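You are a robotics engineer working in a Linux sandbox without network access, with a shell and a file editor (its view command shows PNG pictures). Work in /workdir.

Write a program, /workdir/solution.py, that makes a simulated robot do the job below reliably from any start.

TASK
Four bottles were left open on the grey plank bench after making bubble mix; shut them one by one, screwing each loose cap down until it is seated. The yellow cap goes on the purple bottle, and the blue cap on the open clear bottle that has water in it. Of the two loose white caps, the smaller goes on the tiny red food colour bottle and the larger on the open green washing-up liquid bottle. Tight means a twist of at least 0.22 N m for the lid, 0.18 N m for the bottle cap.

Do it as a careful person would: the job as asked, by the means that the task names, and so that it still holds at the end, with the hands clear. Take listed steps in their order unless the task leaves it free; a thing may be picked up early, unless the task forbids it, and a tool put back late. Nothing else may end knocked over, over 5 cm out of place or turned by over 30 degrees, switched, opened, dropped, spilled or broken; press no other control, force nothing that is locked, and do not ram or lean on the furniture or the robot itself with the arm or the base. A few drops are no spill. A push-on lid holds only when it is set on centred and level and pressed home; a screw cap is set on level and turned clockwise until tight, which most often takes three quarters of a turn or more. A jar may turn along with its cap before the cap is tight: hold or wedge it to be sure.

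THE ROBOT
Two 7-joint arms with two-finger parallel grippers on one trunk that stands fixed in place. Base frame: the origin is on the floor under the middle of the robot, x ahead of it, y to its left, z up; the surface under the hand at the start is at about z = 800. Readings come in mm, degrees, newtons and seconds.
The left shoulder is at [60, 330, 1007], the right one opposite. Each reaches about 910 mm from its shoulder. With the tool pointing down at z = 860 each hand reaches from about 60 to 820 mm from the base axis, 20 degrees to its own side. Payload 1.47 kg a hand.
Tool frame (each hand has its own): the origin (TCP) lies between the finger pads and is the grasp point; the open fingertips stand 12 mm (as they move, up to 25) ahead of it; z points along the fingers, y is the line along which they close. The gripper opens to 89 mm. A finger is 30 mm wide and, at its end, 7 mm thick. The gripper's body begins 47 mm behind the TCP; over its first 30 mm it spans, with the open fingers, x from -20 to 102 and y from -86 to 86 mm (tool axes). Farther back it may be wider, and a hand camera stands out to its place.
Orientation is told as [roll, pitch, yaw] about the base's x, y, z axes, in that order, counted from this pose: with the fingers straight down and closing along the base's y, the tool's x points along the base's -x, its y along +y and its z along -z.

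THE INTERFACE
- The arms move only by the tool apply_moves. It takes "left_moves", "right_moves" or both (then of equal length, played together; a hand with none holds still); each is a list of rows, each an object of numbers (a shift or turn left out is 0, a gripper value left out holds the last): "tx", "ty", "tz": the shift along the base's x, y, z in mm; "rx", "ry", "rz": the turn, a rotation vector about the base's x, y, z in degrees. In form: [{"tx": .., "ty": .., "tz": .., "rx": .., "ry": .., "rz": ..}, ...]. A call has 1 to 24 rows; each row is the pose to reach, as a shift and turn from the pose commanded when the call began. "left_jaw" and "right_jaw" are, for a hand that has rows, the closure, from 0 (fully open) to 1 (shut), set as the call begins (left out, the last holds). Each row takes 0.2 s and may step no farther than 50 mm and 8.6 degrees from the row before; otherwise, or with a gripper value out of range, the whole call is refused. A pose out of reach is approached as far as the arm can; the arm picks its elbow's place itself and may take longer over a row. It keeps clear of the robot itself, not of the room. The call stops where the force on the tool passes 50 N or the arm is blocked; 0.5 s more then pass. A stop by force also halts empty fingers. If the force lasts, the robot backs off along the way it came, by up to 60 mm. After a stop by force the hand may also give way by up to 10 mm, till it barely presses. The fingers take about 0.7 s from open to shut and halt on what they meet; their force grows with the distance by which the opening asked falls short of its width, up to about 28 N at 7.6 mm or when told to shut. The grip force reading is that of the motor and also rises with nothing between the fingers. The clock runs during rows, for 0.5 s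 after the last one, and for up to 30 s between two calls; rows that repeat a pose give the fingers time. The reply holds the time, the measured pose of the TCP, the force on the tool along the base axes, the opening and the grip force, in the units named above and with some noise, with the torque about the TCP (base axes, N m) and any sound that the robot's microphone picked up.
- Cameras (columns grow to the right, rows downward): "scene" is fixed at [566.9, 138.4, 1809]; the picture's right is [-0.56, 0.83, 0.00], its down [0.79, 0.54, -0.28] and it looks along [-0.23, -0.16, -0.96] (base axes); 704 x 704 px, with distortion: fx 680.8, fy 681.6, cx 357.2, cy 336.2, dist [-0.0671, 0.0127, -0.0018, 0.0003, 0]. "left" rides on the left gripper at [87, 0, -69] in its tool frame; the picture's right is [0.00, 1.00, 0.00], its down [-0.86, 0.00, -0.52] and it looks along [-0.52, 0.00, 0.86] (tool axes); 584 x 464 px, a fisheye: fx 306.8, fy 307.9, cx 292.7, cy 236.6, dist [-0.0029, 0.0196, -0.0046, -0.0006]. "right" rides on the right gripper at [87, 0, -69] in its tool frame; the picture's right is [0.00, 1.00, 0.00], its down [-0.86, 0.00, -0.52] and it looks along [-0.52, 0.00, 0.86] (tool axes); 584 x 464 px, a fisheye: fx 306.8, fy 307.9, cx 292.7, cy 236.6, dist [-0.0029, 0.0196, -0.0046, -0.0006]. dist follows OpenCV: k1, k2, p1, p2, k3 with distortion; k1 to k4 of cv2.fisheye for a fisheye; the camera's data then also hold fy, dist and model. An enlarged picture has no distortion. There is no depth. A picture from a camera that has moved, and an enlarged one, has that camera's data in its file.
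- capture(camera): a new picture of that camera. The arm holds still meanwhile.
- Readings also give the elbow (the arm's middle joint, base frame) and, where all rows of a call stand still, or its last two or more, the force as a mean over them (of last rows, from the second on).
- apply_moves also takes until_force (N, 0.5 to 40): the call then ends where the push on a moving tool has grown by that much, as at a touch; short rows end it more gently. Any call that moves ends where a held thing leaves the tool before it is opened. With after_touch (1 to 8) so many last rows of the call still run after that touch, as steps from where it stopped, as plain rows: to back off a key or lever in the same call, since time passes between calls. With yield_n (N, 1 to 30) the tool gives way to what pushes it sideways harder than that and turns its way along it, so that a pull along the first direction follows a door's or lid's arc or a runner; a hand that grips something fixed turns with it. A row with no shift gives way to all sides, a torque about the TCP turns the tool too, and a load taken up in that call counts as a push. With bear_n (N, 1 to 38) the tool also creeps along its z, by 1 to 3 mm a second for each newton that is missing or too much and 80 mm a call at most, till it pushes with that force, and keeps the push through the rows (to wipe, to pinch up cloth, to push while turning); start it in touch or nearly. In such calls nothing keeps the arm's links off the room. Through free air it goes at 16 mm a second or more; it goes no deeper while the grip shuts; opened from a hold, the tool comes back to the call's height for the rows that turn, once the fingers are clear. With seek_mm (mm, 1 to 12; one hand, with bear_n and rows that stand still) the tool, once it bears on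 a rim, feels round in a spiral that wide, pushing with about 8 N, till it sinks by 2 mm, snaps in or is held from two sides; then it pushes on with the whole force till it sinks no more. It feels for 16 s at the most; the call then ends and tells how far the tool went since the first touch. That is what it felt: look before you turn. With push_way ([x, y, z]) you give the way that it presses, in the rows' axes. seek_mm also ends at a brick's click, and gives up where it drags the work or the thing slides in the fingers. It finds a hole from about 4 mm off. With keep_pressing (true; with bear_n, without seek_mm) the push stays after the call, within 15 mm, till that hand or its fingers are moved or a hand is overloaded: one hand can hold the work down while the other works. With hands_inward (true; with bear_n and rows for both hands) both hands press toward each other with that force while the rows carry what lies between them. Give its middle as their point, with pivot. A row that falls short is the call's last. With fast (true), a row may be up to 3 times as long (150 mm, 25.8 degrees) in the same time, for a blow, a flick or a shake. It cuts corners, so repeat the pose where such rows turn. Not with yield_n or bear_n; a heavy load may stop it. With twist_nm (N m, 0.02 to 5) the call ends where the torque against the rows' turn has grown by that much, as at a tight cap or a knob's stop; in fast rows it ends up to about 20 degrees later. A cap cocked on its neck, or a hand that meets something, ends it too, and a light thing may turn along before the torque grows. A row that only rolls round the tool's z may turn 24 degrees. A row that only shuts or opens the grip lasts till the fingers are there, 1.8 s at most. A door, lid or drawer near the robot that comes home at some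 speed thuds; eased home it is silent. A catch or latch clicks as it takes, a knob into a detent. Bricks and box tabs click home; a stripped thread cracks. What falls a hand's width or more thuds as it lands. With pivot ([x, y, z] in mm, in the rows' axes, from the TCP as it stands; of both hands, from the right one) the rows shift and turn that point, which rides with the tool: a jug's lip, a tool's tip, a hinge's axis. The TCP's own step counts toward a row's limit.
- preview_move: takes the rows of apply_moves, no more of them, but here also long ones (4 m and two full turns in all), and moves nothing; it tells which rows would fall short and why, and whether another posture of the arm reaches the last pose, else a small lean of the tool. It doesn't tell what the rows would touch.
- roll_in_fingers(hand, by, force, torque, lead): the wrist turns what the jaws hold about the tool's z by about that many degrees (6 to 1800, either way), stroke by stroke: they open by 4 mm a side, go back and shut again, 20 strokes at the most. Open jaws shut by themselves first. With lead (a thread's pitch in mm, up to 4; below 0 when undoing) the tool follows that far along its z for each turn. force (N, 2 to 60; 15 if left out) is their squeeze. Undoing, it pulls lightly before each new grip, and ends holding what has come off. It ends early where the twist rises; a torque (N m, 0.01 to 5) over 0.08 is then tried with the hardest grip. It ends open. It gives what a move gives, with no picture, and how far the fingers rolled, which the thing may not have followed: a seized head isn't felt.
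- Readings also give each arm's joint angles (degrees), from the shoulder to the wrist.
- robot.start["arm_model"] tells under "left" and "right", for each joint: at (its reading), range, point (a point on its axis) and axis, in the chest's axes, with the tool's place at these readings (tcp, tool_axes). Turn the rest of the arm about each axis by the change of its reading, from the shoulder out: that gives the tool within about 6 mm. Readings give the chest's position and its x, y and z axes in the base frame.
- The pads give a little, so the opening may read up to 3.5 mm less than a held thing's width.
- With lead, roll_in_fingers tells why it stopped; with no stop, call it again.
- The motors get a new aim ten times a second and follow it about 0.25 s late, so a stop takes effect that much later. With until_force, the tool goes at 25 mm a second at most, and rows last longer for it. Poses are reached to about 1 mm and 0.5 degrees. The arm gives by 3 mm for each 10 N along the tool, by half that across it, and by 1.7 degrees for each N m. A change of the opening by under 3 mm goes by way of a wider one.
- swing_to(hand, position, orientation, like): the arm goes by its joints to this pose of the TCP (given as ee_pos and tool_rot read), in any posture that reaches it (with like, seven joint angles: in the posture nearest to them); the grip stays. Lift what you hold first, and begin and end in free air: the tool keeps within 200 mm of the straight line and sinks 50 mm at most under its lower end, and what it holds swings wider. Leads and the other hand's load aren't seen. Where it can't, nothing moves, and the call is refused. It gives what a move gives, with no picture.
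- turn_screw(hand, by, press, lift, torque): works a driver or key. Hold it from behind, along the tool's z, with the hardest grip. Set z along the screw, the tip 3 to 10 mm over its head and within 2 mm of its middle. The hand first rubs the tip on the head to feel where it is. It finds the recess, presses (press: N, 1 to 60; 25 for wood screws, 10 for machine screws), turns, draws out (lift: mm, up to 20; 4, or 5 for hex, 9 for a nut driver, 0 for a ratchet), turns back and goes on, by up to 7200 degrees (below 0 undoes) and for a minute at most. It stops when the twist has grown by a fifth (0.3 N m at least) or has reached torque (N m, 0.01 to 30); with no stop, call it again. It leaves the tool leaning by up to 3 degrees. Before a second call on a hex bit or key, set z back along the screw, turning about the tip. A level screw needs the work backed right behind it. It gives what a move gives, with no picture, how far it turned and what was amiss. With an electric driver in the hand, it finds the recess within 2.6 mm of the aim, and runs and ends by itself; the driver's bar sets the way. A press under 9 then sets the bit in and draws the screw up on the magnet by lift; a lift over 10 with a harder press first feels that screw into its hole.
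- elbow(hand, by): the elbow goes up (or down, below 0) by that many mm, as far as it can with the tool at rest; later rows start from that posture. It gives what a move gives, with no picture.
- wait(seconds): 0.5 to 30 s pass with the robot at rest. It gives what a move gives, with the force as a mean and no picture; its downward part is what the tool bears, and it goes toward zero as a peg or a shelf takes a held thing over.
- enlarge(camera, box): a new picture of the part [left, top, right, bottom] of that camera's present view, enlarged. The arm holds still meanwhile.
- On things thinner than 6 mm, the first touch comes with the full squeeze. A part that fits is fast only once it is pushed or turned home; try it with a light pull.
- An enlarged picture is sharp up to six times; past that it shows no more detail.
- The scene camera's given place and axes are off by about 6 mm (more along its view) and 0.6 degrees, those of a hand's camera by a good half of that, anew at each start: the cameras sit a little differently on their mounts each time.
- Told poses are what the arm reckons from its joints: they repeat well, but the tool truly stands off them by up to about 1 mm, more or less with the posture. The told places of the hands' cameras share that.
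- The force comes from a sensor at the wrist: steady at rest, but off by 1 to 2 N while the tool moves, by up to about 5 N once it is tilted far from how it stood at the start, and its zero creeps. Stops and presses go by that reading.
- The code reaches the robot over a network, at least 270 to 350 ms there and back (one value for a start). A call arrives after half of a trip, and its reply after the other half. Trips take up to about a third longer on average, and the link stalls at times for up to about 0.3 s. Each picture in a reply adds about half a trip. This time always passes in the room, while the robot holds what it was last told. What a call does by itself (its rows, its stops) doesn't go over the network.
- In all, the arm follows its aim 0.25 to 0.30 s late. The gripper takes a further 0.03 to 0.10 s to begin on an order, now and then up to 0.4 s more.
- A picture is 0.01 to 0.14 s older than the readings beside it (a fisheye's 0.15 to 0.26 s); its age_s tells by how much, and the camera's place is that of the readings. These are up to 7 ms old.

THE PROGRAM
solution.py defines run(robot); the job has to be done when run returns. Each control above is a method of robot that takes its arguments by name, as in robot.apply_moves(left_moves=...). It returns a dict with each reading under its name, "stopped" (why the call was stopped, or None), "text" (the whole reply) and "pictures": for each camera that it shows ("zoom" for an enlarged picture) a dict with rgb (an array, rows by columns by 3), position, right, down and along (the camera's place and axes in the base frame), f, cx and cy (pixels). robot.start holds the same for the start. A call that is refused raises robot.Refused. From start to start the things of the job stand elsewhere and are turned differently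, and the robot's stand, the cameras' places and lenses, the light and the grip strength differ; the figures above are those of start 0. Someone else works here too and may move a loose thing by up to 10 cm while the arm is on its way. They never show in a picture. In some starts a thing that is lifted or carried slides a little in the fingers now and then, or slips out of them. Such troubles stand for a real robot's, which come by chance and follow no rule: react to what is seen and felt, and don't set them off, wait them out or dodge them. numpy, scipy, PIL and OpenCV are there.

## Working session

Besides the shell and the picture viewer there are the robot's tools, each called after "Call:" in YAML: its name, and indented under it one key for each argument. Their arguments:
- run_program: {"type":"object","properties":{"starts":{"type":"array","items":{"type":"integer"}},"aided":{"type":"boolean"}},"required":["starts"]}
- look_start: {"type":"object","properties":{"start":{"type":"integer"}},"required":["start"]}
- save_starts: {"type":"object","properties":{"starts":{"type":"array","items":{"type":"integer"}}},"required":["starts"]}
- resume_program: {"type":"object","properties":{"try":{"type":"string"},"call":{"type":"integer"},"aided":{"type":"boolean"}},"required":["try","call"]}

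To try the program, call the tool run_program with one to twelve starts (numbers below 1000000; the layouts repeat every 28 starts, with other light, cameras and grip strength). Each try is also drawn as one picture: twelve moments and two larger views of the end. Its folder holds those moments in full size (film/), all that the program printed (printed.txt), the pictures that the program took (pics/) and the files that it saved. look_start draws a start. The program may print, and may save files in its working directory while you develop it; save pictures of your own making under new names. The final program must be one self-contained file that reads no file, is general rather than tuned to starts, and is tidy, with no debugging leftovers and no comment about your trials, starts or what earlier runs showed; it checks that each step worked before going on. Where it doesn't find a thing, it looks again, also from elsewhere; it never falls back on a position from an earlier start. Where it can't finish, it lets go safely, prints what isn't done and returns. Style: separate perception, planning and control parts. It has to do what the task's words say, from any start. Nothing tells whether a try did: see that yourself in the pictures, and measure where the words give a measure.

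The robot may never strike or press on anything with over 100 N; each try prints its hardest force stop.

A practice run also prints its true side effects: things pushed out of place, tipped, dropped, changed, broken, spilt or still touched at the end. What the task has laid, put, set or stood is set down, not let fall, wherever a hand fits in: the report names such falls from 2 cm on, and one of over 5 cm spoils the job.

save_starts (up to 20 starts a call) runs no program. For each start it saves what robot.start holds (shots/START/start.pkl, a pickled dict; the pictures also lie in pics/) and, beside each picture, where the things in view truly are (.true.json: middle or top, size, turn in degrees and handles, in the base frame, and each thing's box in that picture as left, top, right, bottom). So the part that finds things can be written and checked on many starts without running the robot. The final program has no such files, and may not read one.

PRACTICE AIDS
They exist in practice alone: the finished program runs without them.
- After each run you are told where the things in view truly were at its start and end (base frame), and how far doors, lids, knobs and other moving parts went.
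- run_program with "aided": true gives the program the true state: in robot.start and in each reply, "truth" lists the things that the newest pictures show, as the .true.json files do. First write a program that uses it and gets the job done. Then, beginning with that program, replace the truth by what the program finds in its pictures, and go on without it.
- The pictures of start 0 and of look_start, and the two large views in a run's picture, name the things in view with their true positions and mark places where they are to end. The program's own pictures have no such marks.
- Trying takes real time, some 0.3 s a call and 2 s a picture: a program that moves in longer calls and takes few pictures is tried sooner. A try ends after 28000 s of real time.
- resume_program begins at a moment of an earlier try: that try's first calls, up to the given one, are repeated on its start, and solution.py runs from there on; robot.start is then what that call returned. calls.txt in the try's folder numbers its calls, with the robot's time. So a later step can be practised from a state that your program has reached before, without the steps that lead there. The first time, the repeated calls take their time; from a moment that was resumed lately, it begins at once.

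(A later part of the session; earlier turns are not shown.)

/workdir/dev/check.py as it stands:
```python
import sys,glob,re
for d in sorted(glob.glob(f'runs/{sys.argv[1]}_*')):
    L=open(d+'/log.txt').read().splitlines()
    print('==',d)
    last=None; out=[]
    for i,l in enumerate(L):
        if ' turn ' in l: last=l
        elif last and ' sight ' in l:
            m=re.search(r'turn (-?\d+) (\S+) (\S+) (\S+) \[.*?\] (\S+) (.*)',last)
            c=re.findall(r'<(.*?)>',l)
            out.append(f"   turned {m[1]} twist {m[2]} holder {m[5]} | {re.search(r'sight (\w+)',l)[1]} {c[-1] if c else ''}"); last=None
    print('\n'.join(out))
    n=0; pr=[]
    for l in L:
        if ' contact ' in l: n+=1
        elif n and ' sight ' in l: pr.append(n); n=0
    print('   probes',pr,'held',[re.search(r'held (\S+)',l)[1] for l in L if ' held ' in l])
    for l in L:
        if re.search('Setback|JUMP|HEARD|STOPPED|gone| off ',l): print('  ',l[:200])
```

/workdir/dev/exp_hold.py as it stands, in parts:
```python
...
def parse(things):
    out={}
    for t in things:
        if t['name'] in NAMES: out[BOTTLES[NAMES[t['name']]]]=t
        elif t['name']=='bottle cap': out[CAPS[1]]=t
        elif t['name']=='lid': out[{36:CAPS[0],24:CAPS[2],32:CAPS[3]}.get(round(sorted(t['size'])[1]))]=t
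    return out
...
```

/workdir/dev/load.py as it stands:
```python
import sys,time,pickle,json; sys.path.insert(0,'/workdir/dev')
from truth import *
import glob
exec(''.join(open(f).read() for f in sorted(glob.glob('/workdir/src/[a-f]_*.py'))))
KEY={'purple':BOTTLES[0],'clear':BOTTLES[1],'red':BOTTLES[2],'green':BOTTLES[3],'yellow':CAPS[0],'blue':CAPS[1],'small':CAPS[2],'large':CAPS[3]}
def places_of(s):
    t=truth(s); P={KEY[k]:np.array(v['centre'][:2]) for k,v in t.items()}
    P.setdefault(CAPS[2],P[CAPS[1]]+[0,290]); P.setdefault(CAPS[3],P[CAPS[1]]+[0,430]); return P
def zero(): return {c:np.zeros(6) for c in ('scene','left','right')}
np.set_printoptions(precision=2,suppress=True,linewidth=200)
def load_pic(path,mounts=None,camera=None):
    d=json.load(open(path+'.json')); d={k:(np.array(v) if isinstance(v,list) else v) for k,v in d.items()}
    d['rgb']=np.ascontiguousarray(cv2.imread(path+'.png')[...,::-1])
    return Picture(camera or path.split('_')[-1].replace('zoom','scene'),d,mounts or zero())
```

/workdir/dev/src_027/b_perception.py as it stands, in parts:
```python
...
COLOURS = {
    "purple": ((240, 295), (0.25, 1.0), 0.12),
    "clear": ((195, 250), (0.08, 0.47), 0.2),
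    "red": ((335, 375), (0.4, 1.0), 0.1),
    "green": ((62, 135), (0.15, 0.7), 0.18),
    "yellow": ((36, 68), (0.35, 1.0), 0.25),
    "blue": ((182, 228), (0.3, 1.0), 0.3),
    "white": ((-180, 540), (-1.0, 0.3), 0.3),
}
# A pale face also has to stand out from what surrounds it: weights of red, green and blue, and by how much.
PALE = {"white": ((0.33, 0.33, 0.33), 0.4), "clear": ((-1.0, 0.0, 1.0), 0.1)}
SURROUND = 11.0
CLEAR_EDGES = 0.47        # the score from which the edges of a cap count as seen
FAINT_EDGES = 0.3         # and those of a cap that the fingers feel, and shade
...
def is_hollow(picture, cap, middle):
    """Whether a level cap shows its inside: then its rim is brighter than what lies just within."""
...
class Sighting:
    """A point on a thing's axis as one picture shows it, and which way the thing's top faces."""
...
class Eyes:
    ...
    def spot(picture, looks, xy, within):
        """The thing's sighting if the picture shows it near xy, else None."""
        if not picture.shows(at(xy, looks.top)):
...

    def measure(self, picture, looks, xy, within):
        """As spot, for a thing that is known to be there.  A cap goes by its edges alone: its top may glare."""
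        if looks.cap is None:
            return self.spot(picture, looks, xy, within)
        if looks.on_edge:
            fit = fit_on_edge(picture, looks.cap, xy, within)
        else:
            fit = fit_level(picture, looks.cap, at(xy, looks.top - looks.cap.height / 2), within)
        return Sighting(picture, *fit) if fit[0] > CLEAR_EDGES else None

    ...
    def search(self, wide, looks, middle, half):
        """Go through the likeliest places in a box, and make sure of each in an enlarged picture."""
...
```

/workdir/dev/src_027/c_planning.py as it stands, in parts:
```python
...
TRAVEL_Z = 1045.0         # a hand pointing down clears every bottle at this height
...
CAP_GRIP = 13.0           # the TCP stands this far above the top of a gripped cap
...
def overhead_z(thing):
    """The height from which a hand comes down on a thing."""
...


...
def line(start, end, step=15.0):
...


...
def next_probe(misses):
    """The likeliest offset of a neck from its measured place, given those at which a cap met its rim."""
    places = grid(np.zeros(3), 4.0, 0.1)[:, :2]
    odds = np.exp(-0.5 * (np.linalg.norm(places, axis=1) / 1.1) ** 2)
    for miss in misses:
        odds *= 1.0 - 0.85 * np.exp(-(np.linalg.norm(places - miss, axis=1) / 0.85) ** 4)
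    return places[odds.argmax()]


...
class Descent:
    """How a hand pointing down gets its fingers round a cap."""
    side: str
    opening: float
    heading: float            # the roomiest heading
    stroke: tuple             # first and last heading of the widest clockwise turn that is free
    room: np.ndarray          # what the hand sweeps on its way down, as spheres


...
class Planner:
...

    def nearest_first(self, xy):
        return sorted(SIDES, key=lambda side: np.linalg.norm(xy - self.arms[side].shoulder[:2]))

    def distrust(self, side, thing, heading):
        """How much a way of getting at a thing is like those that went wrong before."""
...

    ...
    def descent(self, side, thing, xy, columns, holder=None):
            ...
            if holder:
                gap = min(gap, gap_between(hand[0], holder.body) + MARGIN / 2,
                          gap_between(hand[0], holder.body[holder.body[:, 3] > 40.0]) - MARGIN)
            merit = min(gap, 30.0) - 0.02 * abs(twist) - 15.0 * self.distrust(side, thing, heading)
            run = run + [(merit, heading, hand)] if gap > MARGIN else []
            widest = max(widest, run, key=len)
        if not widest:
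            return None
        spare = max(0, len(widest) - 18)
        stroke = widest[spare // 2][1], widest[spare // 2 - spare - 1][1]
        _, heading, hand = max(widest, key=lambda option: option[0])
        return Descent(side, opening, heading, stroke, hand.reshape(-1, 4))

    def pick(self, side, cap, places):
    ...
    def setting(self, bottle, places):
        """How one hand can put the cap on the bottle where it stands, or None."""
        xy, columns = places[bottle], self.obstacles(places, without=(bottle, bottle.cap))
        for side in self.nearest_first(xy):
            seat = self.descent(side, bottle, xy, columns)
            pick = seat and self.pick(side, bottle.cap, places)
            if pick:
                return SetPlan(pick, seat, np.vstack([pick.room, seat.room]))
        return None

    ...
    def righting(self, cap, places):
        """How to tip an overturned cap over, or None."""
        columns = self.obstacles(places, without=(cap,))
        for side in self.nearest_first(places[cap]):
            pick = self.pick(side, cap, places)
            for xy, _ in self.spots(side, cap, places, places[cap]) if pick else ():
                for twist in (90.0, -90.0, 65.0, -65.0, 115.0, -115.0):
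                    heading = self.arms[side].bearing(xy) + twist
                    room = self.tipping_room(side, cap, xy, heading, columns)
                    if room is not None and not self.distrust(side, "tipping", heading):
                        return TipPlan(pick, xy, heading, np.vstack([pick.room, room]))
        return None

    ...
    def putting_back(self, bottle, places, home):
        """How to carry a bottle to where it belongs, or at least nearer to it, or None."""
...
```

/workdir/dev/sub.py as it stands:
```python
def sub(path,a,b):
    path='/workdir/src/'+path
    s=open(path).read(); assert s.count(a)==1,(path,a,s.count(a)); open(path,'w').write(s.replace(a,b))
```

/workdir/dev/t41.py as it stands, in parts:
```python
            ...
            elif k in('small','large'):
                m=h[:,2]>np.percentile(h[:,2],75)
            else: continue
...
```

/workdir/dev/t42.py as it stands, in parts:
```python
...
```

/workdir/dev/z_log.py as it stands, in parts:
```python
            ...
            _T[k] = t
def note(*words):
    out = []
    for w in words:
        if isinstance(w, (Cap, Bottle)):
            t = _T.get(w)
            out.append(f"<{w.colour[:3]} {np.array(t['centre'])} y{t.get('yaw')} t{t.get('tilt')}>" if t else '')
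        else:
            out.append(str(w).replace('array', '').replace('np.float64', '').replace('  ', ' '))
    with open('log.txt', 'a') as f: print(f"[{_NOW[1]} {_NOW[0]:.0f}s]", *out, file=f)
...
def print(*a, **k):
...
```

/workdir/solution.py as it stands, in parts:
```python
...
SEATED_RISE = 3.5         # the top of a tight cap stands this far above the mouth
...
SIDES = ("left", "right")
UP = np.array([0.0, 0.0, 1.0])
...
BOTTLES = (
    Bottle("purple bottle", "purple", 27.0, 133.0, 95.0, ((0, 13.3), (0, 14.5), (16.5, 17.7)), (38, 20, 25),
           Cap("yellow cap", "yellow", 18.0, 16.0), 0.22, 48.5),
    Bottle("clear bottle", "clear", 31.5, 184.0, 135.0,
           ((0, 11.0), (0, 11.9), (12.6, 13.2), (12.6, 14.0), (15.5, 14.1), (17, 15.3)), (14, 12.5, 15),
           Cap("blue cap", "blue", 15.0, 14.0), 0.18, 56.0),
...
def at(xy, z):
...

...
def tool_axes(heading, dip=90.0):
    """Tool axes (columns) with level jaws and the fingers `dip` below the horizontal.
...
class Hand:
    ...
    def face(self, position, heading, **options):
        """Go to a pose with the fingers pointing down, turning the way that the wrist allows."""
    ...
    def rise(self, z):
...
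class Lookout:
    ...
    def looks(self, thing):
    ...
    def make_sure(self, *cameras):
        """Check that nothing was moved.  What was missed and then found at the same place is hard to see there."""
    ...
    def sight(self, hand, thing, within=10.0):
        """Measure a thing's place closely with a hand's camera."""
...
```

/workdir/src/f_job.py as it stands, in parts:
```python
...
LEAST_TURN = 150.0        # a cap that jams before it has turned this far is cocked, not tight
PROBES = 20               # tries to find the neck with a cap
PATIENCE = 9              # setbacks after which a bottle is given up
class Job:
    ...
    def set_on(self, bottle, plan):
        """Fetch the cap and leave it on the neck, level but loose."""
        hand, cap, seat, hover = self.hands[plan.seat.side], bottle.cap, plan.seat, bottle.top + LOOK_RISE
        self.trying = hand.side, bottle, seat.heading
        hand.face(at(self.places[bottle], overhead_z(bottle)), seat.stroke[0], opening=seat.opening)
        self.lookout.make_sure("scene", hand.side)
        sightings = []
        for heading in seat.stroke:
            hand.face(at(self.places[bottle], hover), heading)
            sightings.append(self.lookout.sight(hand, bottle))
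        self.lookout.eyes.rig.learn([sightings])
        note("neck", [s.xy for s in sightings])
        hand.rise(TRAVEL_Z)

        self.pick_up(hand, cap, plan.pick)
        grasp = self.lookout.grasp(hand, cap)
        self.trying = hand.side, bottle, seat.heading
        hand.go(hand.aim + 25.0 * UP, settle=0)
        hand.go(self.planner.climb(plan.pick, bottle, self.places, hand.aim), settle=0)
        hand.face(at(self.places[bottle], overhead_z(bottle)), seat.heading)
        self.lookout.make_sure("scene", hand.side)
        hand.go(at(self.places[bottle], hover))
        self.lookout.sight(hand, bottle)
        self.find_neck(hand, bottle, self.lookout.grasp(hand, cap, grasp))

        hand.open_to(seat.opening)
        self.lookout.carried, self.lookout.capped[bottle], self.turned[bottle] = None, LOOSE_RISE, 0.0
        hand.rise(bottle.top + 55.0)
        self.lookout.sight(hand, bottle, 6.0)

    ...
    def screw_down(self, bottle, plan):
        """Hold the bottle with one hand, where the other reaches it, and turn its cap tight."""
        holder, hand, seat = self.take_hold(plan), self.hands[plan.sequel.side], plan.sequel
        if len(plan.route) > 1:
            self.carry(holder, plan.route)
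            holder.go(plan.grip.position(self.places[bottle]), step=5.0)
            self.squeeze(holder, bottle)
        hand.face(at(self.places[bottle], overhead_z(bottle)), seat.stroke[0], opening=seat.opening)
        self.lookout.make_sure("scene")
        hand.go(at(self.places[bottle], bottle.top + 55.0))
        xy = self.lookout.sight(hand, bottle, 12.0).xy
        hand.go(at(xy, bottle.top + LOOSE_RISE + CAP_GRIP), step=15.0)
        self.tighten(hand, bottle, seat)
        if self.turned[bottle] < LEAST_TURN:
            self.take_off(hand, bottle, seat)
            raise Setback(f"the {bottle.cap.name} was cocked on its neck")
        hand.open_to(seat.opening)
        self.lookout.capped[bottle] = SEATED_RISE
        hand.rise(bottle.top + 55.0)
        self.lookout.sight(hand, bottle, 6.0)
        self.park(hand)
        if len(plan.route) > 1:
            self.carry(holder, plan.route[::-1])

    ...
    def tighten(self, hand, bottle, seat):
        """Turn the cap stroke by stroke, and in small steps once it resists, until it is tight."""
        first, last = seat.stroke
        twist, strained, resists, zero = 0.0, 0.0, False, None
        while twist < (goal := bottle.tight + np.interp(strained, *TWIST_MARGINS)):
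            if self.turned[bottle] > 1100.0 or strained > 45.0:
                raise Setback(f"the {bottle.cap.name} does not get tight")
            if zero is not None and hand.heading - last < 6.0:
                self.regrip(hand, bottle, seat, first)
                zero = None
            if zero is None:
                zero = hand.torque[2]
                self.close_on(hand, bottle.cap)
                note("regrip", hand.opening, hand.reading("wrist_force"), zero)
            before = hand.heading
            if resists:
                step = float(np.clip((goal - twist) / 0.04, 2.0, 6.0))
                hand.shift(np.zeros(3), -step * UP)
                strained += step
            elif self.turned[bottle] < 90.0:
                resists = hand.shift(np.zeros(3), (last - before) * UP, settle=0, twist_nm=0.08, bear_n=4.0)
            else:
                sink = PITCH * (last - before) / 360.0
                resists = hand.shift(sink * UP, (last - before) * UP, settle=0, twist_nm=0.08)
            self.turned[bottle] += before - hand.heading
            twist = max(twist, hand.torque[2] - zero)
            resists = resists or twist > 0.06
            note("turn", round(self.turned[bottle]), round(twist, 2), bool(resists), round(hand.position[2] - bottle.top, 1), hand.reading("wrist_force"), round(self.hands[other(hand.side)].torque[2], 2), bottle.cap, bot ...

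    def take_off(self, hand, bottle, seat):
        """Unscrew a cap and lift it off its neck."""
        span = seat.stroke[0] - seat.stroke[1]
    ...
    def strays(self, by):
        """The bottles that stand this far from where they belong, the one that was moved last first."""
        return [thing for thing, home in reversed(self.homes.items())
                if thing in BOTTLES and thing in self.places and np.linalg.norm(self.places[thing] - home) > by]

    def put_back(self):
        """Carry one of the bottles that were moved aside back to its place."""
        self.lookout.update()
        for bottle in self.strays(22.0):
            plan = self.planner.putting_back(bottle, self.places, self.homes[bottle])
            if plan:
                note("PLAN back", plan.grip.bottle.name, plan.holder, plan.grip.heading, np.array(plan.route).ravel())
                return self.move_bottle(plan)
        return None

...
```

```bash
cd /workdir && grep -h 'contact\|neck\|held\|sight clear' runs/027_start28/log.txt | sed -n 6,50p | cut -c1-200; python dev/check.py 027 | grep 'probes\|=='
```

```text
[73 92s] sight clear bottle (([ 495.7, -137. ]), 0.48) [ 497.6 -135.8] <cle [ 497. -138.  892.] y15.0 t0>
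[132 185s] sight clear bottle (([577.7, -86.7]), 0.63) [573.8 -87.6] <cle [577. -88. 892.] y15.0 t0>
[135 189s] sight clear bottle (([577.7, -87.3]), 0.6) [577.7 -86.7] <cle [577. -88. 892.] y15.0 t0>
[135 189s] neck [([577.7, -86.9]), ([577.7, -87.2])]
[145 199s] held 0.73 [ 0.3 -0.2 20.5] [ 390.2 -228.9 827.5] 29.9 <blu [ 390. -230.  807.] y-90.0 t0>
[153 207s] sight clear bottle (([577.7, -87.1]), 0.63) [577.7 -87.3] <cle [577. -88. 892.] y15.0 t0>
[155 207s] held 0.59 [ 0.3 -0.2 21.2] [ 577.7 -87.4 1065.7] 29.9 <blu [ 577.  -88. 1046.] y-82.0 t0>
[157 212s] contact [ 0.4 0. -1. ] [0.4 0.2] [-0.2 -0.3 0.6] <blu [577. -88. 991.] y-82.0 t0> <cle [577. -88. 892.] y15.0 t0>
[160 216s] contact [-0.9 0.3 -1.1] [-0.6 -0.6] [ 0.1 0.1 -0.4] <blu [576. -88. 991.] y-82.0 t0> <cle [577. -88. 892.] y15.0 t0>
[163 220s] contact [-0.5 -0.9 -1. ] [-0.8 0.6] [ 0.1 -0.3 0.3] <blu [577. -89. 991.] y-82.0 t0> <cle [577. -88. 892.] y15.0 t0>
[166 223s] contact [-0.4 0.4 -1.1] [-0.2 -0.5] [0.4 0. 0.2] <blu [577. -88. 991.] y-82.0 t0> <cle [577. -88. 892.] y15.0 t0>
[169 227s] contact [ 1.2 1.3 -1.1] [ 1.7 -0.6] [ 0.1 0.1 -0.1] <blu [578. -87. 991.] y-82.0 t0> <cle [577. -88. 892.] y15.0 t0>
[172 231s] contact [ 0. -0.6 -1.5] [-0.2 0.6] [-0.8 0.4 -0.5] <blu [577. -89. 991.] y-82.0 t0> <cle [577. -88. 892.] y15.0 t0>
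[175 235s] contact [ 0.4 0.7 -1.3] [ 0.7 -0.4] [-0.2 -0.1 0.3] <blu [578. -87. 991.] y-82.0 t0> <cle [577. -88. 892.] y15.0 t0>
[178 238s] contact [ 1.3 0.2 -1.1] [1.3 0.4] [ 0. -0.1 0.6] <blu [578. -88. 991.] y-82.0 t0> <cle [577. -88. 892.] y15.0 t0>
[181 242s] contact [ 0.9 -1.7 -1. ] [0.1 1.9] [ 0.4 -0.5 0.3] <blu [578. -90. 991.] y-82.0 t0> <cle [577. -88. 892.] y15.0 t0>
[184 246s] contact [-0.6 1.6 -1. ] [ 0.2 -1.7] [-0.5 0.3 0.5] <blu [577. -87. 991.] y-82.0 t0> <cle [577. -88. 892.] y15.0 t0>
[187 249s] contact [-1.3 -0.4 -1.1] [-1.3 -0.2] [ 0.4 -0.2 0.6] <blu [576. -89. 991.] y-82.0 t0> <cle [577. -88. 892.] y15.0 t0>
[190 253s] contact [ 1.1 -1. -1.1] [0.6 1.4] [-0.2 -0.7 0.4] <blu [578. -89. 991.] y-82.0 t0> <cle [577. -88. 892.] y15.0 t0>
[193 257s] contact [-1.6 0.8 -1. ] [-1.1 -1.4] [0.4 0.6 0.5] <blu [576. -87. 991.] y-82.0 t0> <cle [577. -88. 892.] y15.0 t0>
[196 261s] contact [-0.3 -1.6 -1.1] [-0.9 1.3] [0.4 0.2 0.3] <blu [577. -90. 991.] y-82.0 t0> <cle [577. -88. 892.] y15.0 t0>
[199 264s] contact [ 0.6 2. -0.9] [ 1.4 -1.5] [ 0. -0.4 0.4] <blu [578. -86. 991.] y-82.0 t0> <cle [577. -88. 892.] y15.0 t0>
[202 268s] contact [-1.6 -1.2 -1. ] [-1.9 0.4] [-0.6 0.1 0. ] <blu [576. -89. 991.] y-82.0 t0> <cle [577. -88. 892.] y15.0 t0>
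[205 272s] contact [ 2.1 -0.8 -1. ] [1.6 1.6] [ 0.3 0. -0.1] <blu [579. -89. 991.] y-82.0 t0> <cle [577. -88. 892.] y15.0 t0>
[208 276s] contact [-2.3 -0.2 -1. ] [-2.1 -0.8] [-0.4 0. -0.2] <blu [575. -88. 991.] y-82.0 t0> <cle [577. -88. 892.] y15.0 t0>
[211 279s] contact [ 1.8 0.3 -1. ] [1.8 0.5] [0. 0.2 0.1] <blu [579. -88. 991.] y-82.0 t0> <cle [577. -88. 892.] y15.0 t0>
[214 283s] contact [-1.1 1.9 -0.9] [-0.1 -2.2] [-0.2 0.2 -0.2] <blu [576. -86. 991.] y-82.0 t0> <cle [577. -88. 892.] y15.0 t0>
[215 284s] Setback: the blue cap does not go over the neck.
[234 310s] sight clear bottle (([577.3, -86.9]), 0.63) [577.7 -87.1] <cle [577. -88. 892.] y15.0 t0>
[238 315s] sight clear bottle (([577.6, -87.2]), 0.6) [577.3 -86.9] <cle [577. -88. 892.] y15.0 t0>
[238 315s] neck [([577.3, -86.9]), ([577.5, -87.1])]
[248 325s] held 0.75 [ 0.1 -0.7 20.4] [ 390.9 -234.5 827.4] 29.9 <blu [ 390. -235.  807.] y-90.0 t0>
[256 333s] sight clear bottle (([577.8, -87.4]), 0.62) [577.6 -87.2] <cle [577. -88. 892.] y15.0 t0>
[258 333s] held 0.67 [ 0.1 -0.7 19.9] [ 577.2 -87.2 1066. ] 29.9 <blu [ 577.  -87. 1046.] y-111.0 t0>
[260 338s] contact [ 0.4 0.3 -0. ] [ 0.4 -0.3] [-0.4 0.2 -0.2] <blu [578. -88. 991.] y-111.0 t0> <cle [577. -88. 892.] y15.0 t0>
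[263 342s] contact [-0.1 -0.6 -0.1] [-0.  0.6] [-0.1 -0.1 -0.1] <blu [577. -89. 991.] y-111.0 t0> <cle [577. -88. 892.] y15.0 t0>
[268 346s] held 0.67 [ 0.1 -0.7 20.4] [ 576.9 -88. 1001.7] 29.9 <blu [577. -88. 982.] y-111.0 t0>
[268 346s] contact [-0.8 0.2 -9.7] [-0.8 -0.1] [-0.3 -0.2 0. ] <blu [577. -88. 982.] y-111.0 t0> <cle [577. -88. 892.] y15.0 t0>
[272 350s] sight clear bottle (([577.8, -87.7]), 0.83) [577. -87.2] <cle [577. -89. 892.] y15.0 t0> <blu [577. -89. 982.] y-111.0 t0>
[281 364s] sight clear bottle (([574.8, -87.4]), 0.86) [577.8 -87.7] <cle [577. -89. 892.] y15.0 t0> <blu [577. -89. 982.] y-111.0 t0>
[290 377s] sight clear bottle (([577.5, -85.5]), 0.7) [574.8 -87.4] <cle [577. -88. 892.] y15.0 t0> <blu [577. -88. 982.] y-111.0 t0>
[312 420s] sight clear bottle (([578.2, -82.8]), 0.77) [577.5 -85.5] <cle [577. -86. 892.] y11.0 t1> <blu [578. -86. 979.] y-106.0 t1>
[328 446s] neck [([627.1, 134.1]), ([626.9, 134.4])]
[339 457s] held 0.82 [ 0.4 -0.4 20.6] [389.8 61.8 828.6] 23.1 <whi [390.  60. 808.] y-90.0 t0>
[349 466s] held 0.67 [ 0.4 -0.4 21.6] [626.6 135.2 955. ] 23.1 <whi [629. 135. 935.] y1.0 t0>
== runs/027_start28
   probes [1, 20, 3, 2, 2] held ['0.85', '0.8', '0.76', '0.73', '0.59', '0.75', '0.67', '0.67', '0.82', '0.67', '0.73', '0.82', '0.63', '0.78']
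== runs/027_start31
   probes [1, 12, 1, 1] held ['0.79', '0.82', '0.66', '0.74', '0.63', '0.56', '0.76', '0.63', '0.63', '0.77', '0.51', '0.59']
== runs/027_start32
   probes [1, 1, 1, 1] held ['0.87', '0.84', '0.82', '0.74', '0.69', '0.64', '0.68', '0.63', '0.69', '0.8', '0.59', '0.66']
== runs/027_start36
   probes [1, 1, 10, 1] held ['0.85', '0.83', '0.8', '0.78', '0.66', '0.58', '0.72', '0.49', '0.49', '0.85', '0.58', '0.54']
== runs/027_start37
   probes [1, 1, 1] held ['0.8', '0.7', '0.69', '0.74', '0.65', '0.64', '0.84', '0.64', '0.64']
== runs/027_start38
   probes [1, 7, 1, 4] held ['0.83', '0.79', '0.75', '0.76', '0.55', '0.54', '0.8', '0.58', '0.57', '0.77', '0.62', '0.68']
== runs/027_start39
   probes [1, 1, 2, 1] held ['0.81', '0.64', '0.65', '0.8', '0.66', '0.58', '0.73', '0.63', '0.64', '0.86', '0.74', '0.68']
== runs/027_start40
   probes [1, 1, 1, 1] held ['0.8', '0.72', '0.78', '0.77', '0.72', '0.66', '0.74', '0.44', '0.51', '0.85', '0.75', '0.77']
== runs/027_start42
   probes [2, 4, 1, 1] held ['0.88', '0.91', '0.89', '0.82', '0.7', '0.65', '0.74', '0.48', '0.55', '0.87', '0.69', '0.73']
== runs/027_start43
   probes [2, 4, 1, 8] held ['0.85', '0.61', '0.65', '0.81', '0.64', '0.6', '0.66', '0.57', '0.65', '0.7', '0.52', '0.41']
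== runs/027_start46
   probes [1, 1, 1, 1] held ['0.88', '0.78', '0.76', '0.81', '0.73', '0.71', '0.78', '0.64', '0.74', '0.78', '0.58', '0.69']
== runs/027_start48
   probes [1, 3, 1, 5] held ['0.82', '0.86', '0.85', '0.71', '0.66', '0.63', '0.69', '0.51', '0.58', '0.79', '0.48', '0.43']
```

```bash
cd /workdir && sed -i "s/m=h\[:,2\]>np.percentile(h\[:,2\],75)/m=h[:,2]>=np.percentile(h[:,2],75)/" dev/t41.py && cd dev && python t41.py && python t42.py | tail -4; cd ..; grep -n 'gre' runs/027_start43/log.txt | grep -v ' turn ' | cut -c1-200 | tail -25
```

```text
small raw 288 hue [  0.   0.  35. 340. 353.] sat [0.   0.   0.03 0.13 0.18] val [0.38 0.54 0.98 1.  ]
small wb  288 hue [  0.  13.  60. 339. 358.] sat [0.   0.01 0.05 0.12 0.18] val [0.38 0.56 0.98 1.07]
large raw 258 hue [  0.   0.  35. 329. 351.] sat [0.   0.   0.02 0.11 0.15] val [0.68 0.83 0.99 1.  ]
large wb  258 hue [  5.  18.  52. 305. 356.] sat [0.   0.01 0.05 0.12 0.18] val [0.7  0.84 0.99 1.07]
116:[316 451s] PLAN set green bottle right 52 28 [118.1 -51.9]
117:[322 457s] sight green bottle (([609.7, -38.7]), 0.79) [609.2 -36.9] <gre [610. -38. 881.] y-163.0 t0>
118:[325 461s] sight green bottle (([609.6, -38.5]), 0.79) [609.7 -38.7] <gre [610. -38. 881.] y-163.0 t0>
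122:[342 479s] sight green bottle (([609.6, -38.3]), 0.83) [609.6 -38.5] <gre [610. -38. 881.] y-163.0 t0>
124:[346 484s] contact [0.3 0.3 0.7] [ 0.4 -0.1] [-0.8 0.3 -0.1] <whi [610. -38. 971.] y-114.0 t0> <gre [610. -38. 882.] y-163.0 t0>
125:[349 487s] contact [-0.5 -0.7 0.7] [-0.8 0.4] [-0.7 0.  0.2] <whi [609. -39. 971.] y-114.0 t0> <gre [610. -38. 882.] y-163.0 t0>
126:[352 491s] contact [-0.5 0.4 0.6] [-0.2 -0.6] [-0.5 -0.1 -0.1] <whi [609. -38. 971.] y-114.0 t0> <gre [610. -38. 882.] y-163.0 t0>
127:[355 495s] contact [ 0.4 -0.2 0.4] [0.3 0.4] [-0.3 0.4 -1.3] <whi [610. -39. 971.] y-114.0 t0> <gre [610. -38. 882.] y-163.0 t0>
128:[358 499s] contact [ 0.6 -1.3 0.7] [-0.1 1.4] [-0.5 0.6 0. ] <whi [610. -40. 971.] y-114.0 t0> <gre [610. -38. 881.] y-163.0 t0>
129:[361 502s] contact [-0.3 0.9 0.5] [ 0.2 -0.9] [-0.7 0. -0.1] <whi [609. -38. 971.] y-114.0 t0> <gre [610. -38. 881.] y-163.0 t0>
130:[364 506s] contact [-0.9 0.2 0.6] [-0.7 -0.6] [-0.5 -0.5 -0.5] <whi [608. -38. 971.] y-114.0 t0> <gre [610. -38. 881.] y-163.0 t0>
132:[369 510s] contact [ 1.7 0.5 -6.8] [1.7 0.4] [-0.1 0.2 0.1] <whi [611. -38. 962.] y-114.0 t0> <gre [611. -38. 882.] y-163.0 t0>
133:[373 514s] sight green bottle (([610.6, -38.9]), 0.83) [611.3 -37.8] <gre [611. -38. 881.] y-163.0 t0> <whi [611. -38. 961.] y-114.0 t0>
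134:[376 520s] PLAN screw green bottle left -48.0 [610.6 -38.9] [117.9 -52.1]
135:[381 528s] sight green bottle (([611. , -38.7]), 0.89) [610.6 -38.9] <gre [611. -38. 881.] y-163.0 t0> <whi [611. -38. 961.] y-114.0 t0>
136:[385 534s] holding 55.1 13.6 [ 0.2 -0.4 -0.2] <gre [611. -39. 881.] y-163.0 t0>
137:[390 540s] sight green bottle (([611. , -39.9]), 0.75) [611. -38.7] <gre [611. -39. 881.] y-163.0 t0> <whi [611. -39. 961.] y-114.0 t0>
148:[408 572s] sight green bottle (([610.1, -39.1]), 0.86) [611. -39.9] <gre [611. -39. 882.] y-163.0 t0> <whi [611. -39. 959.] y-17.0 t0>
149:[415 587s] PLAN back green bottle left -48.0 [610.8 -38.7 679.6 -77.7]
150:[420 593s] sight green bottle (([610.4, -38.7]), 0.94) [610.8 -38.7] <gre [611. -38. 881.] y-163.0 t0> <whi [611. -38. 959.] y-17.0 t0>
151:[424 600s] holding 55.1 14.1 [ 0.3 -0.5 0. ] <gre [611. -39. 881.] y-163.0 t0>
152:[426 604s] carry [674.3 -71.5 858.9] 54.1 <gre [670. -67. 882.] y-150.0 t0>
153:[428 606s] stood [674.6 -71.5 858.4] <gre [670. -67. 881.] y-150.0 t0>
154:[434 616s] gone scene green bottle [679.6 -77.6] <gre [670. -67. 881.] y-150.0 t0>
155:[436 616s] search scene green bottle (([669.6, -67.3]), 0.82, ([0., 0., 1.])) 3.5 <gre [670. -67. 881.] y-150.0 t0>
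```

```bash
cd /workdir && cat > dev/t44.py <<'E'
import glob,re,numpy as np
np.set_printoptions(precision=2,suppress=True,linewidth=200)
eps=[]
for f in sorted(glob.glob('runs/02[1-7]_*/log.txt')):
    cur=[]
    for l in open(f):
        if ' contact ' in l:
            v=np.array(re.search(r'contact \[(.*?)\]',l)[1].split(),float); c=re.findall(r'<(\w+)',l); cur.append(v); name=c[-1] if c else '?'
        elif cur and (' sight ' in l or 'Setback' in l):
            eps.append((f,name,np.array(cur),' sight ' in l)); cur=[]
print(len(eps))
for n in ('pur','cle','red','gre'):
    E=[e for e in eps if e[1]==n]
    print(n,[len(e[2]) for e in E])
    H=np.array([e[2][-1][:2] for e in E if e[3]]); print('  hit radius',np.percentile(np.linalg.norm(H,axis=1),[25,50,75,90,100]),'mean',H.mean(0))
    # likelihood over (prior sigma, window radius, softness)
    g=np.arange(-4,4.01,0.1); G=np.stack(np.meshgrid(g,g),-1).reshape(-1,2)
    res=[]
    for sig in (0.3,0.45,0.6,0.8,1.0,1.3):
      for w in (0.35,0.5,0.65,0.8,1.0,1.3):
        for p in (0.5,0.7,0.85,0.95):
          ll=0
          pr=np.exp(-0.5*(G**2).sum(1)/sig**2); pr/=pr.sum()
          for e in E:
            L=pr.copy()
            for i,c in enumerate(e[2]):
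                hit=p*np.exp(-(np.linalg.norm(G-c[:2],axis=1)/w)**4)+0.003
                L=L*(hit if (i==len(e[2])-1 and e[3]) else 1-hit)
            ll+=np.log(L.sum())
          res.append((round(ll,1),sig,w,p))
    print('  ',sorted(res)[::-1][:5])
E
python dev/t44.py
```

```text
115
pur [2, 1, 1, 6, 1, 3, 1, 1, 1, 2, 3, 2, 1, 2, 4, 1, 1, 1, 1, 1, 1, 1, 1, 1, 2, 2, 1, 1]
  hit radius [0.32 0.5  0.94 1.41 1.79] mean [-0.06  0.29]
   [(np.float64(-29.0), 0.6, 1.3, 0.95), (np.float64(-30.3), 0.6, 1.3, 0.85), (np.float64(-30.4), 0.8, 1.3, 0.95), (np.float64(-30.8), 0.45, 1.3, 0.95), (np.float64(-30.8), 0.45, 1.3, 0.85)]
cle [1, 14, 1, 3, 1, 5, 7, 2, 7, 6, 8, 2, 1, 3, 11, 3, 20, 3, 12, 1, 1, 1, 7, 1, 1, 4, 4, 1, 3]
  hit radius [0.36 0.78 1.28 1.73 1.89] mean [-0.16  0.26]
   [(np.float64(-62.2), 0.8, 0.8, 0.95), (np.float64(-62.9), 0.8, 0.8, 0.85), (np.float64(-63.0), 0.8, 1.0, 0.85), (np.float64(-63.0), 0.8, 1.0, 0.7), (np.float64(-63.1), 1.0, 1.0, 0.95)]
red [1, 1, 1, 2, 2, 1, 9, 1, 1, 1, 1, 2, 1, 1, 1, 3, 4, 2, 1, 1, 10, 1, 1, 2, 1, 1, 1, 1, 1]
  hit radius [0.45 0.6  0.85 1.22 1.75] mean [ 0.23 -0.07]
   [(np.float64(-34.6), 0.6, 1.3, 0.95), (np.float64(-34.7), 0.6, 1.3, 0.85), (np.float64(-34.9), 0.45, 1.3, 0.85), (np.float64(-35.2), 0.3, 1.3, 0.7), (np.float64(-35.3), 0.8, 1.3, 0.95)]
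gre [1, 7, 1, 2, 2, 1, 1, 1, 3, 1, 1, 1, 1, 1, 1, 2, 1, 4, 2, 1, 1, 1, 4, 1, 1, 1, 8, 1, 5]
  hit radius [0.45 0.7  1.13 1.39 2.06] mean [0.24 0.04]
   [(np.float64(-39.0), 0.8, 1.3, 0.95), (np.float64(-40.4), 0.8, 1.3, 0.85), (np.float64(-40.8), 0.6, 1.3, 0.95), (np.float64(-40.9), 1.0, 1.3, 0.95), (np.float64(-40.9), 0.6, 1.3, 0.85)]
```

```bash
cd /workdir && PYTHONPATH=dev python - <<'E'
from sub import sub
sub('b_perception.py','"purple": ((240, 295)','"purple": ((235, 305)')
sub('b_perception.py','"red": ((335, 375)','"red": ((335, 378)')
sub('b_perception.py','"green": ((62, 135)','"green": ((48, 140)')
sub('b_perception.py','"yellow": ((36, 68)','"yellow": ((35, 72)')
sub('b_perception.py','"blue": ((182, 228)','"blue": ((182, 232)')
sub('b_perception.py','''    "white": ((-180, 540), (-1.0, 0.3), 0.3),
''','''    "white": ((-180, 540), (-1.0, 0.3), 0.3),
    "any": ((-180, 540), (-1.0, 1.0), 0.0),
''')
sub('b_perception.py','''        """As spot, for a thing that is known to be there.  A cap goes by its edges alone: its top may glare."""
        if looks.cap is None:
            return self.spot(picture, looks, xy, within)
''','''        """As spot, for a thing that is known to be there: its edges will do, for glare and tint hide a colour."""
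        if looks.cap is None:
            colourless = replace(looks, patch=(*looks.patch[:3], "any"), least=CLEAR_EDGES)
            return self.spot(picture, looks, xy, within) or self.spot(picture, colourless, xy, within)
''')
sub('b_perception.py','# the score from which the edges of a cap count as seen','# the score from which a thing counts as seen by its edges alone')
sub('c_planning.py','/ 1.1) ** 2)','/ 0.9) ** 2)')
sub('f_job.py','PROBES = 20 ','PROBES = 30 ')
# views and choice of hand
sub('c_planning.py','''    stroke: tuple             # first and last heading of the widest clockwise turn that is free
''','''    stroke: tuple             # first and last heading of the widest clockwise turn that is free
    views: tuple              # two headings far apart from which to look
''')
sub('c_planning.py','''        spare = max(0, len(widest) - 18)
        stroke = widest[spare // 2][1], widest[spare // 2 - spare - 1][1]
        _, heading, hand = max(widest, key=lambda option: option[0])
        return Descent(side, opening, heading, stroke, hand.reshape(-1, 4))
''','''        stroke = [heading for _, heading, _ in widest[max(0, len(widest) - 18) // 2:][:18]]
        views = [heading for heading in stroke if not self.distrust(side, thing, heading)] or stroke
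        _, heading, hand = max(widest, key=lambda option: option[0])
        return Descent(side, opening, heading, (stroke[0], stroke[-1]), (views[0], views[-1]), hand.reshape(-1, 4))
''')
sub('c_planning.py','''    def nearest_first(self, xy):
        return sorted(SIDES, key=lambda side: np.linalg.norm(xy - self.arms[side].shoulder[:2]))
''','''    def hands_for(self, xy, *things):
        """The hands, the nearer one first unless it keeps failing at these things."""
        failed = Counter(who for who, what, _ in self.failures if what in things)
        return sorted(SIDES, key=lambda side: (failed[side] // 3, np.linalg.norm(xy - self.arms[side].shoulder[:2])))
''')
sub('c_planning.py','for side in self.nearest_first(xy):','for side in self.hands_for(xy, bottle, bottle.cap):')
sub('c_planning.py','for side in self.nearest_first(places[cap]):','for side in self.hands_for(places[cap], cap):')
sub('f_job.py','''        self.trying = hand.side, bottle, seat.heading
        hand.face(at(self.places[bottle], overhead_z(bottle)), seat.stroke[0], opening=seat.opening)
        self.lookout.make_sure("scene", hand.side)
        sightings = []
        for heading in seat.stroke:
            hand.face''','''        self.trying = hand.side, bottle, seat.views[0]
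        hand.face(at(self.places[bottle], overhead_z(bottle)), seat.views[0], opening=seat.opening)
        self.lookout.make_sure("scene", hand.side)
        sightings = []
        for heading in seat.views:
            self.trying = hand.side, bottle, heading
            hand.face''')
sub('f_job.py','''        """The bottles that stand this far from where they belong, the one that was moved last first."""
        return [thing for thing, home in reversed(self.homes.items())
                if thing in BOTTLES and thing in self.places and np.linalg.norm(self.places[thing] - home) > by]
''','''        """The bottles that are not known to stand this near to where they belong, the one moved last first."""
        return [thing for thing, home in reversed(self.homes.items())
                if thing in BOTTLES and np.linalg.norm(self.places.get(thing, np.inf) - home) > by]
''')
sub('f_job.py','plan = self.planner.putting_back(bottle, self.places, self.homes[bottle])','plan = bottle in self.places and self.planner.putting_back(bottle, self.places, self.homes[bottle])')
# report of the measured twist
sub('f_job.py','''        self.tighten(hand, bottle, seat)
''','''        twist = self.tighten(hand, bottle, seat)
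''')
sub('f_job.py','''        self.lookout.capped[bottle] = SEATED_RISE
        hand.rise(bottle.top + 55.0)
        self.lookout.sight(hand, bottle, 6.0)
''','''        self.lookout.capped[bottle] = SEATED_RISE
        hand.rise(bottle.top + 55.0)
        self.lookout.sight(hand, bottle, 6.0)
        print(f"The {bottle.name} is shut: {self.turned[bottle]:.0f} degrees, to a twist of {twist:.2f} N m.")
''')
sub('f_job.py','''until it is tight."""
        first''','''until it is tight; returns the twist."""
        first''')
sub('f_job.py','''bottle.cap, bottle)

    def take_off''','''bottle.cap, bottle)
        return twist

    def take_off''')
E
cat > dev/build.sh <<'E'
#!/bin/bash
cd /workdir; cat src/[a-f]_*.py > solution.py
if [ "$1" = final ]; then python - <<'P'
import re
s=open('solution.py').read()
s=s.replace('def note(*words):\n    pass\n\n\n','')
s=re.sub(r'(?m)^ *note\(.*\n','',s)
open('solution.py','w').write(s)
P
else cat dev/z_log.py >> solution.py; fi
python -c "import ast;ast.parse(open('solution.py').read())"
E
dev/build.sh final; grep -n 'note' solution.py; awk 'length>120' solution.py; wc -l solution.py; dev/build.sh
```

```text
                    return Sighting(close, score, centre, -UP if facing[2] and is_hollow(close, cap, centre) else facing)
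        poses = [(position, tool_axes(heading)) for position in line(at(xy, TRAVEL_Z), at(xy, cap.top + CAP_GRIP), 40.0)]
1799 solution.py
```

```bash
cd /workdir && PYTHONPATH=dev python - <<'E'
from sub import sub
sub('b_perception.py','''                    return Sighting(close, score, centre, -UP if facing[2] and is_hollow(close, cap, centre) else facing)
''','''                    upside_down = facing[2] and is_hollow(close, cap, centre)
                    return Sighting(close, score, centre, -UP if upside_down else facing)
''')
sub('c_planning.py','''        poses = [(position, tool_axes(heading)) for position in line(at(xy, TRAVEL_Z), at(xy, cap.top + CAP_GRIP), 40.0)]
''','''        way_down = line(at(xy, TRAVEL_Z), at(xy, cap.top + CAP_GRIP), 40.0)
        poses = [(position, tool_axes(heading)) for position in way_down]
''')
sub('f_job.py','''        hand.rise(bottle.top + 55.0)
        self.lookout.sight(hand, bottle, 6.0)
        print(f"The {bottle.name} is shut: {self.turned[bottle]:.0f} degrees, to a twist of {twist:.2f} N m.")
''','''        print(f"The {bottle.cap.name} turned {self.turned[bottle]:.0f} degrees, to a twist of {twist:.2f} N m.")
        hand.rise(bottle.top + 55.0)
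        self.lookout.sight(hand, bottle, 6.0)
''')
E
dev/build.sh final; python - <<'E'
import ast,re,collections
s=open('/workdir/solution.py').read()
t=ast.parse(s)
names=set()
for n in ast.walk(t):
    if isinstance(n,(ast.FunctionDef,ast.ClassDef)): names.add(n.name)
    elif isinstance(n,ast.Name): names.add(n.id)
    elif isinstance(n,ast.Attribute): names.add(n.attr)
    elif isinstance(n,ast.alias): names.add((n.asname or n.name))
    elif isinstance(n,ast.arg): names.add(n.arg)
words=collections.Counter(re.findall(r'\w+',s))
defs=set()
for n in ast.walk(t):
    if isinstance(n,(ast.FunctionDef,ast.ClassDef)): defs.add(n.name)
    elif isinstance(n,ast.Name) and isinstance(n.ctx,ast.Store): defs.add(n.id)
    elif isinstance(n,ast.Attribute) and isinstance(n.ctx,ast.Store): defs.add(n.attr)
    elif isinstance(n,ast.alias): defs.add(n.asname or n.name)
print([d for d in defs if words[d]<2])
# unused locals
for f in ast.walk(t):
    if isinstance(f,ast.FunctionDef):
        st={n.id for n in ast.walk(f) if isinstance(n,ast.Name) and isinstance(n.ctx,ast.Store)}|{a.arg for a in f.args.args}
        ld={n.id for n in ast.walk(f) if isinstance(n,ast.Name) and isinstance(n.ctx,ast.Load)}
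        u=st-ld-{'_','self'}
        if u: print(f.name,u)
E
dev/build.sh
```

```text
['__post_init__']
```

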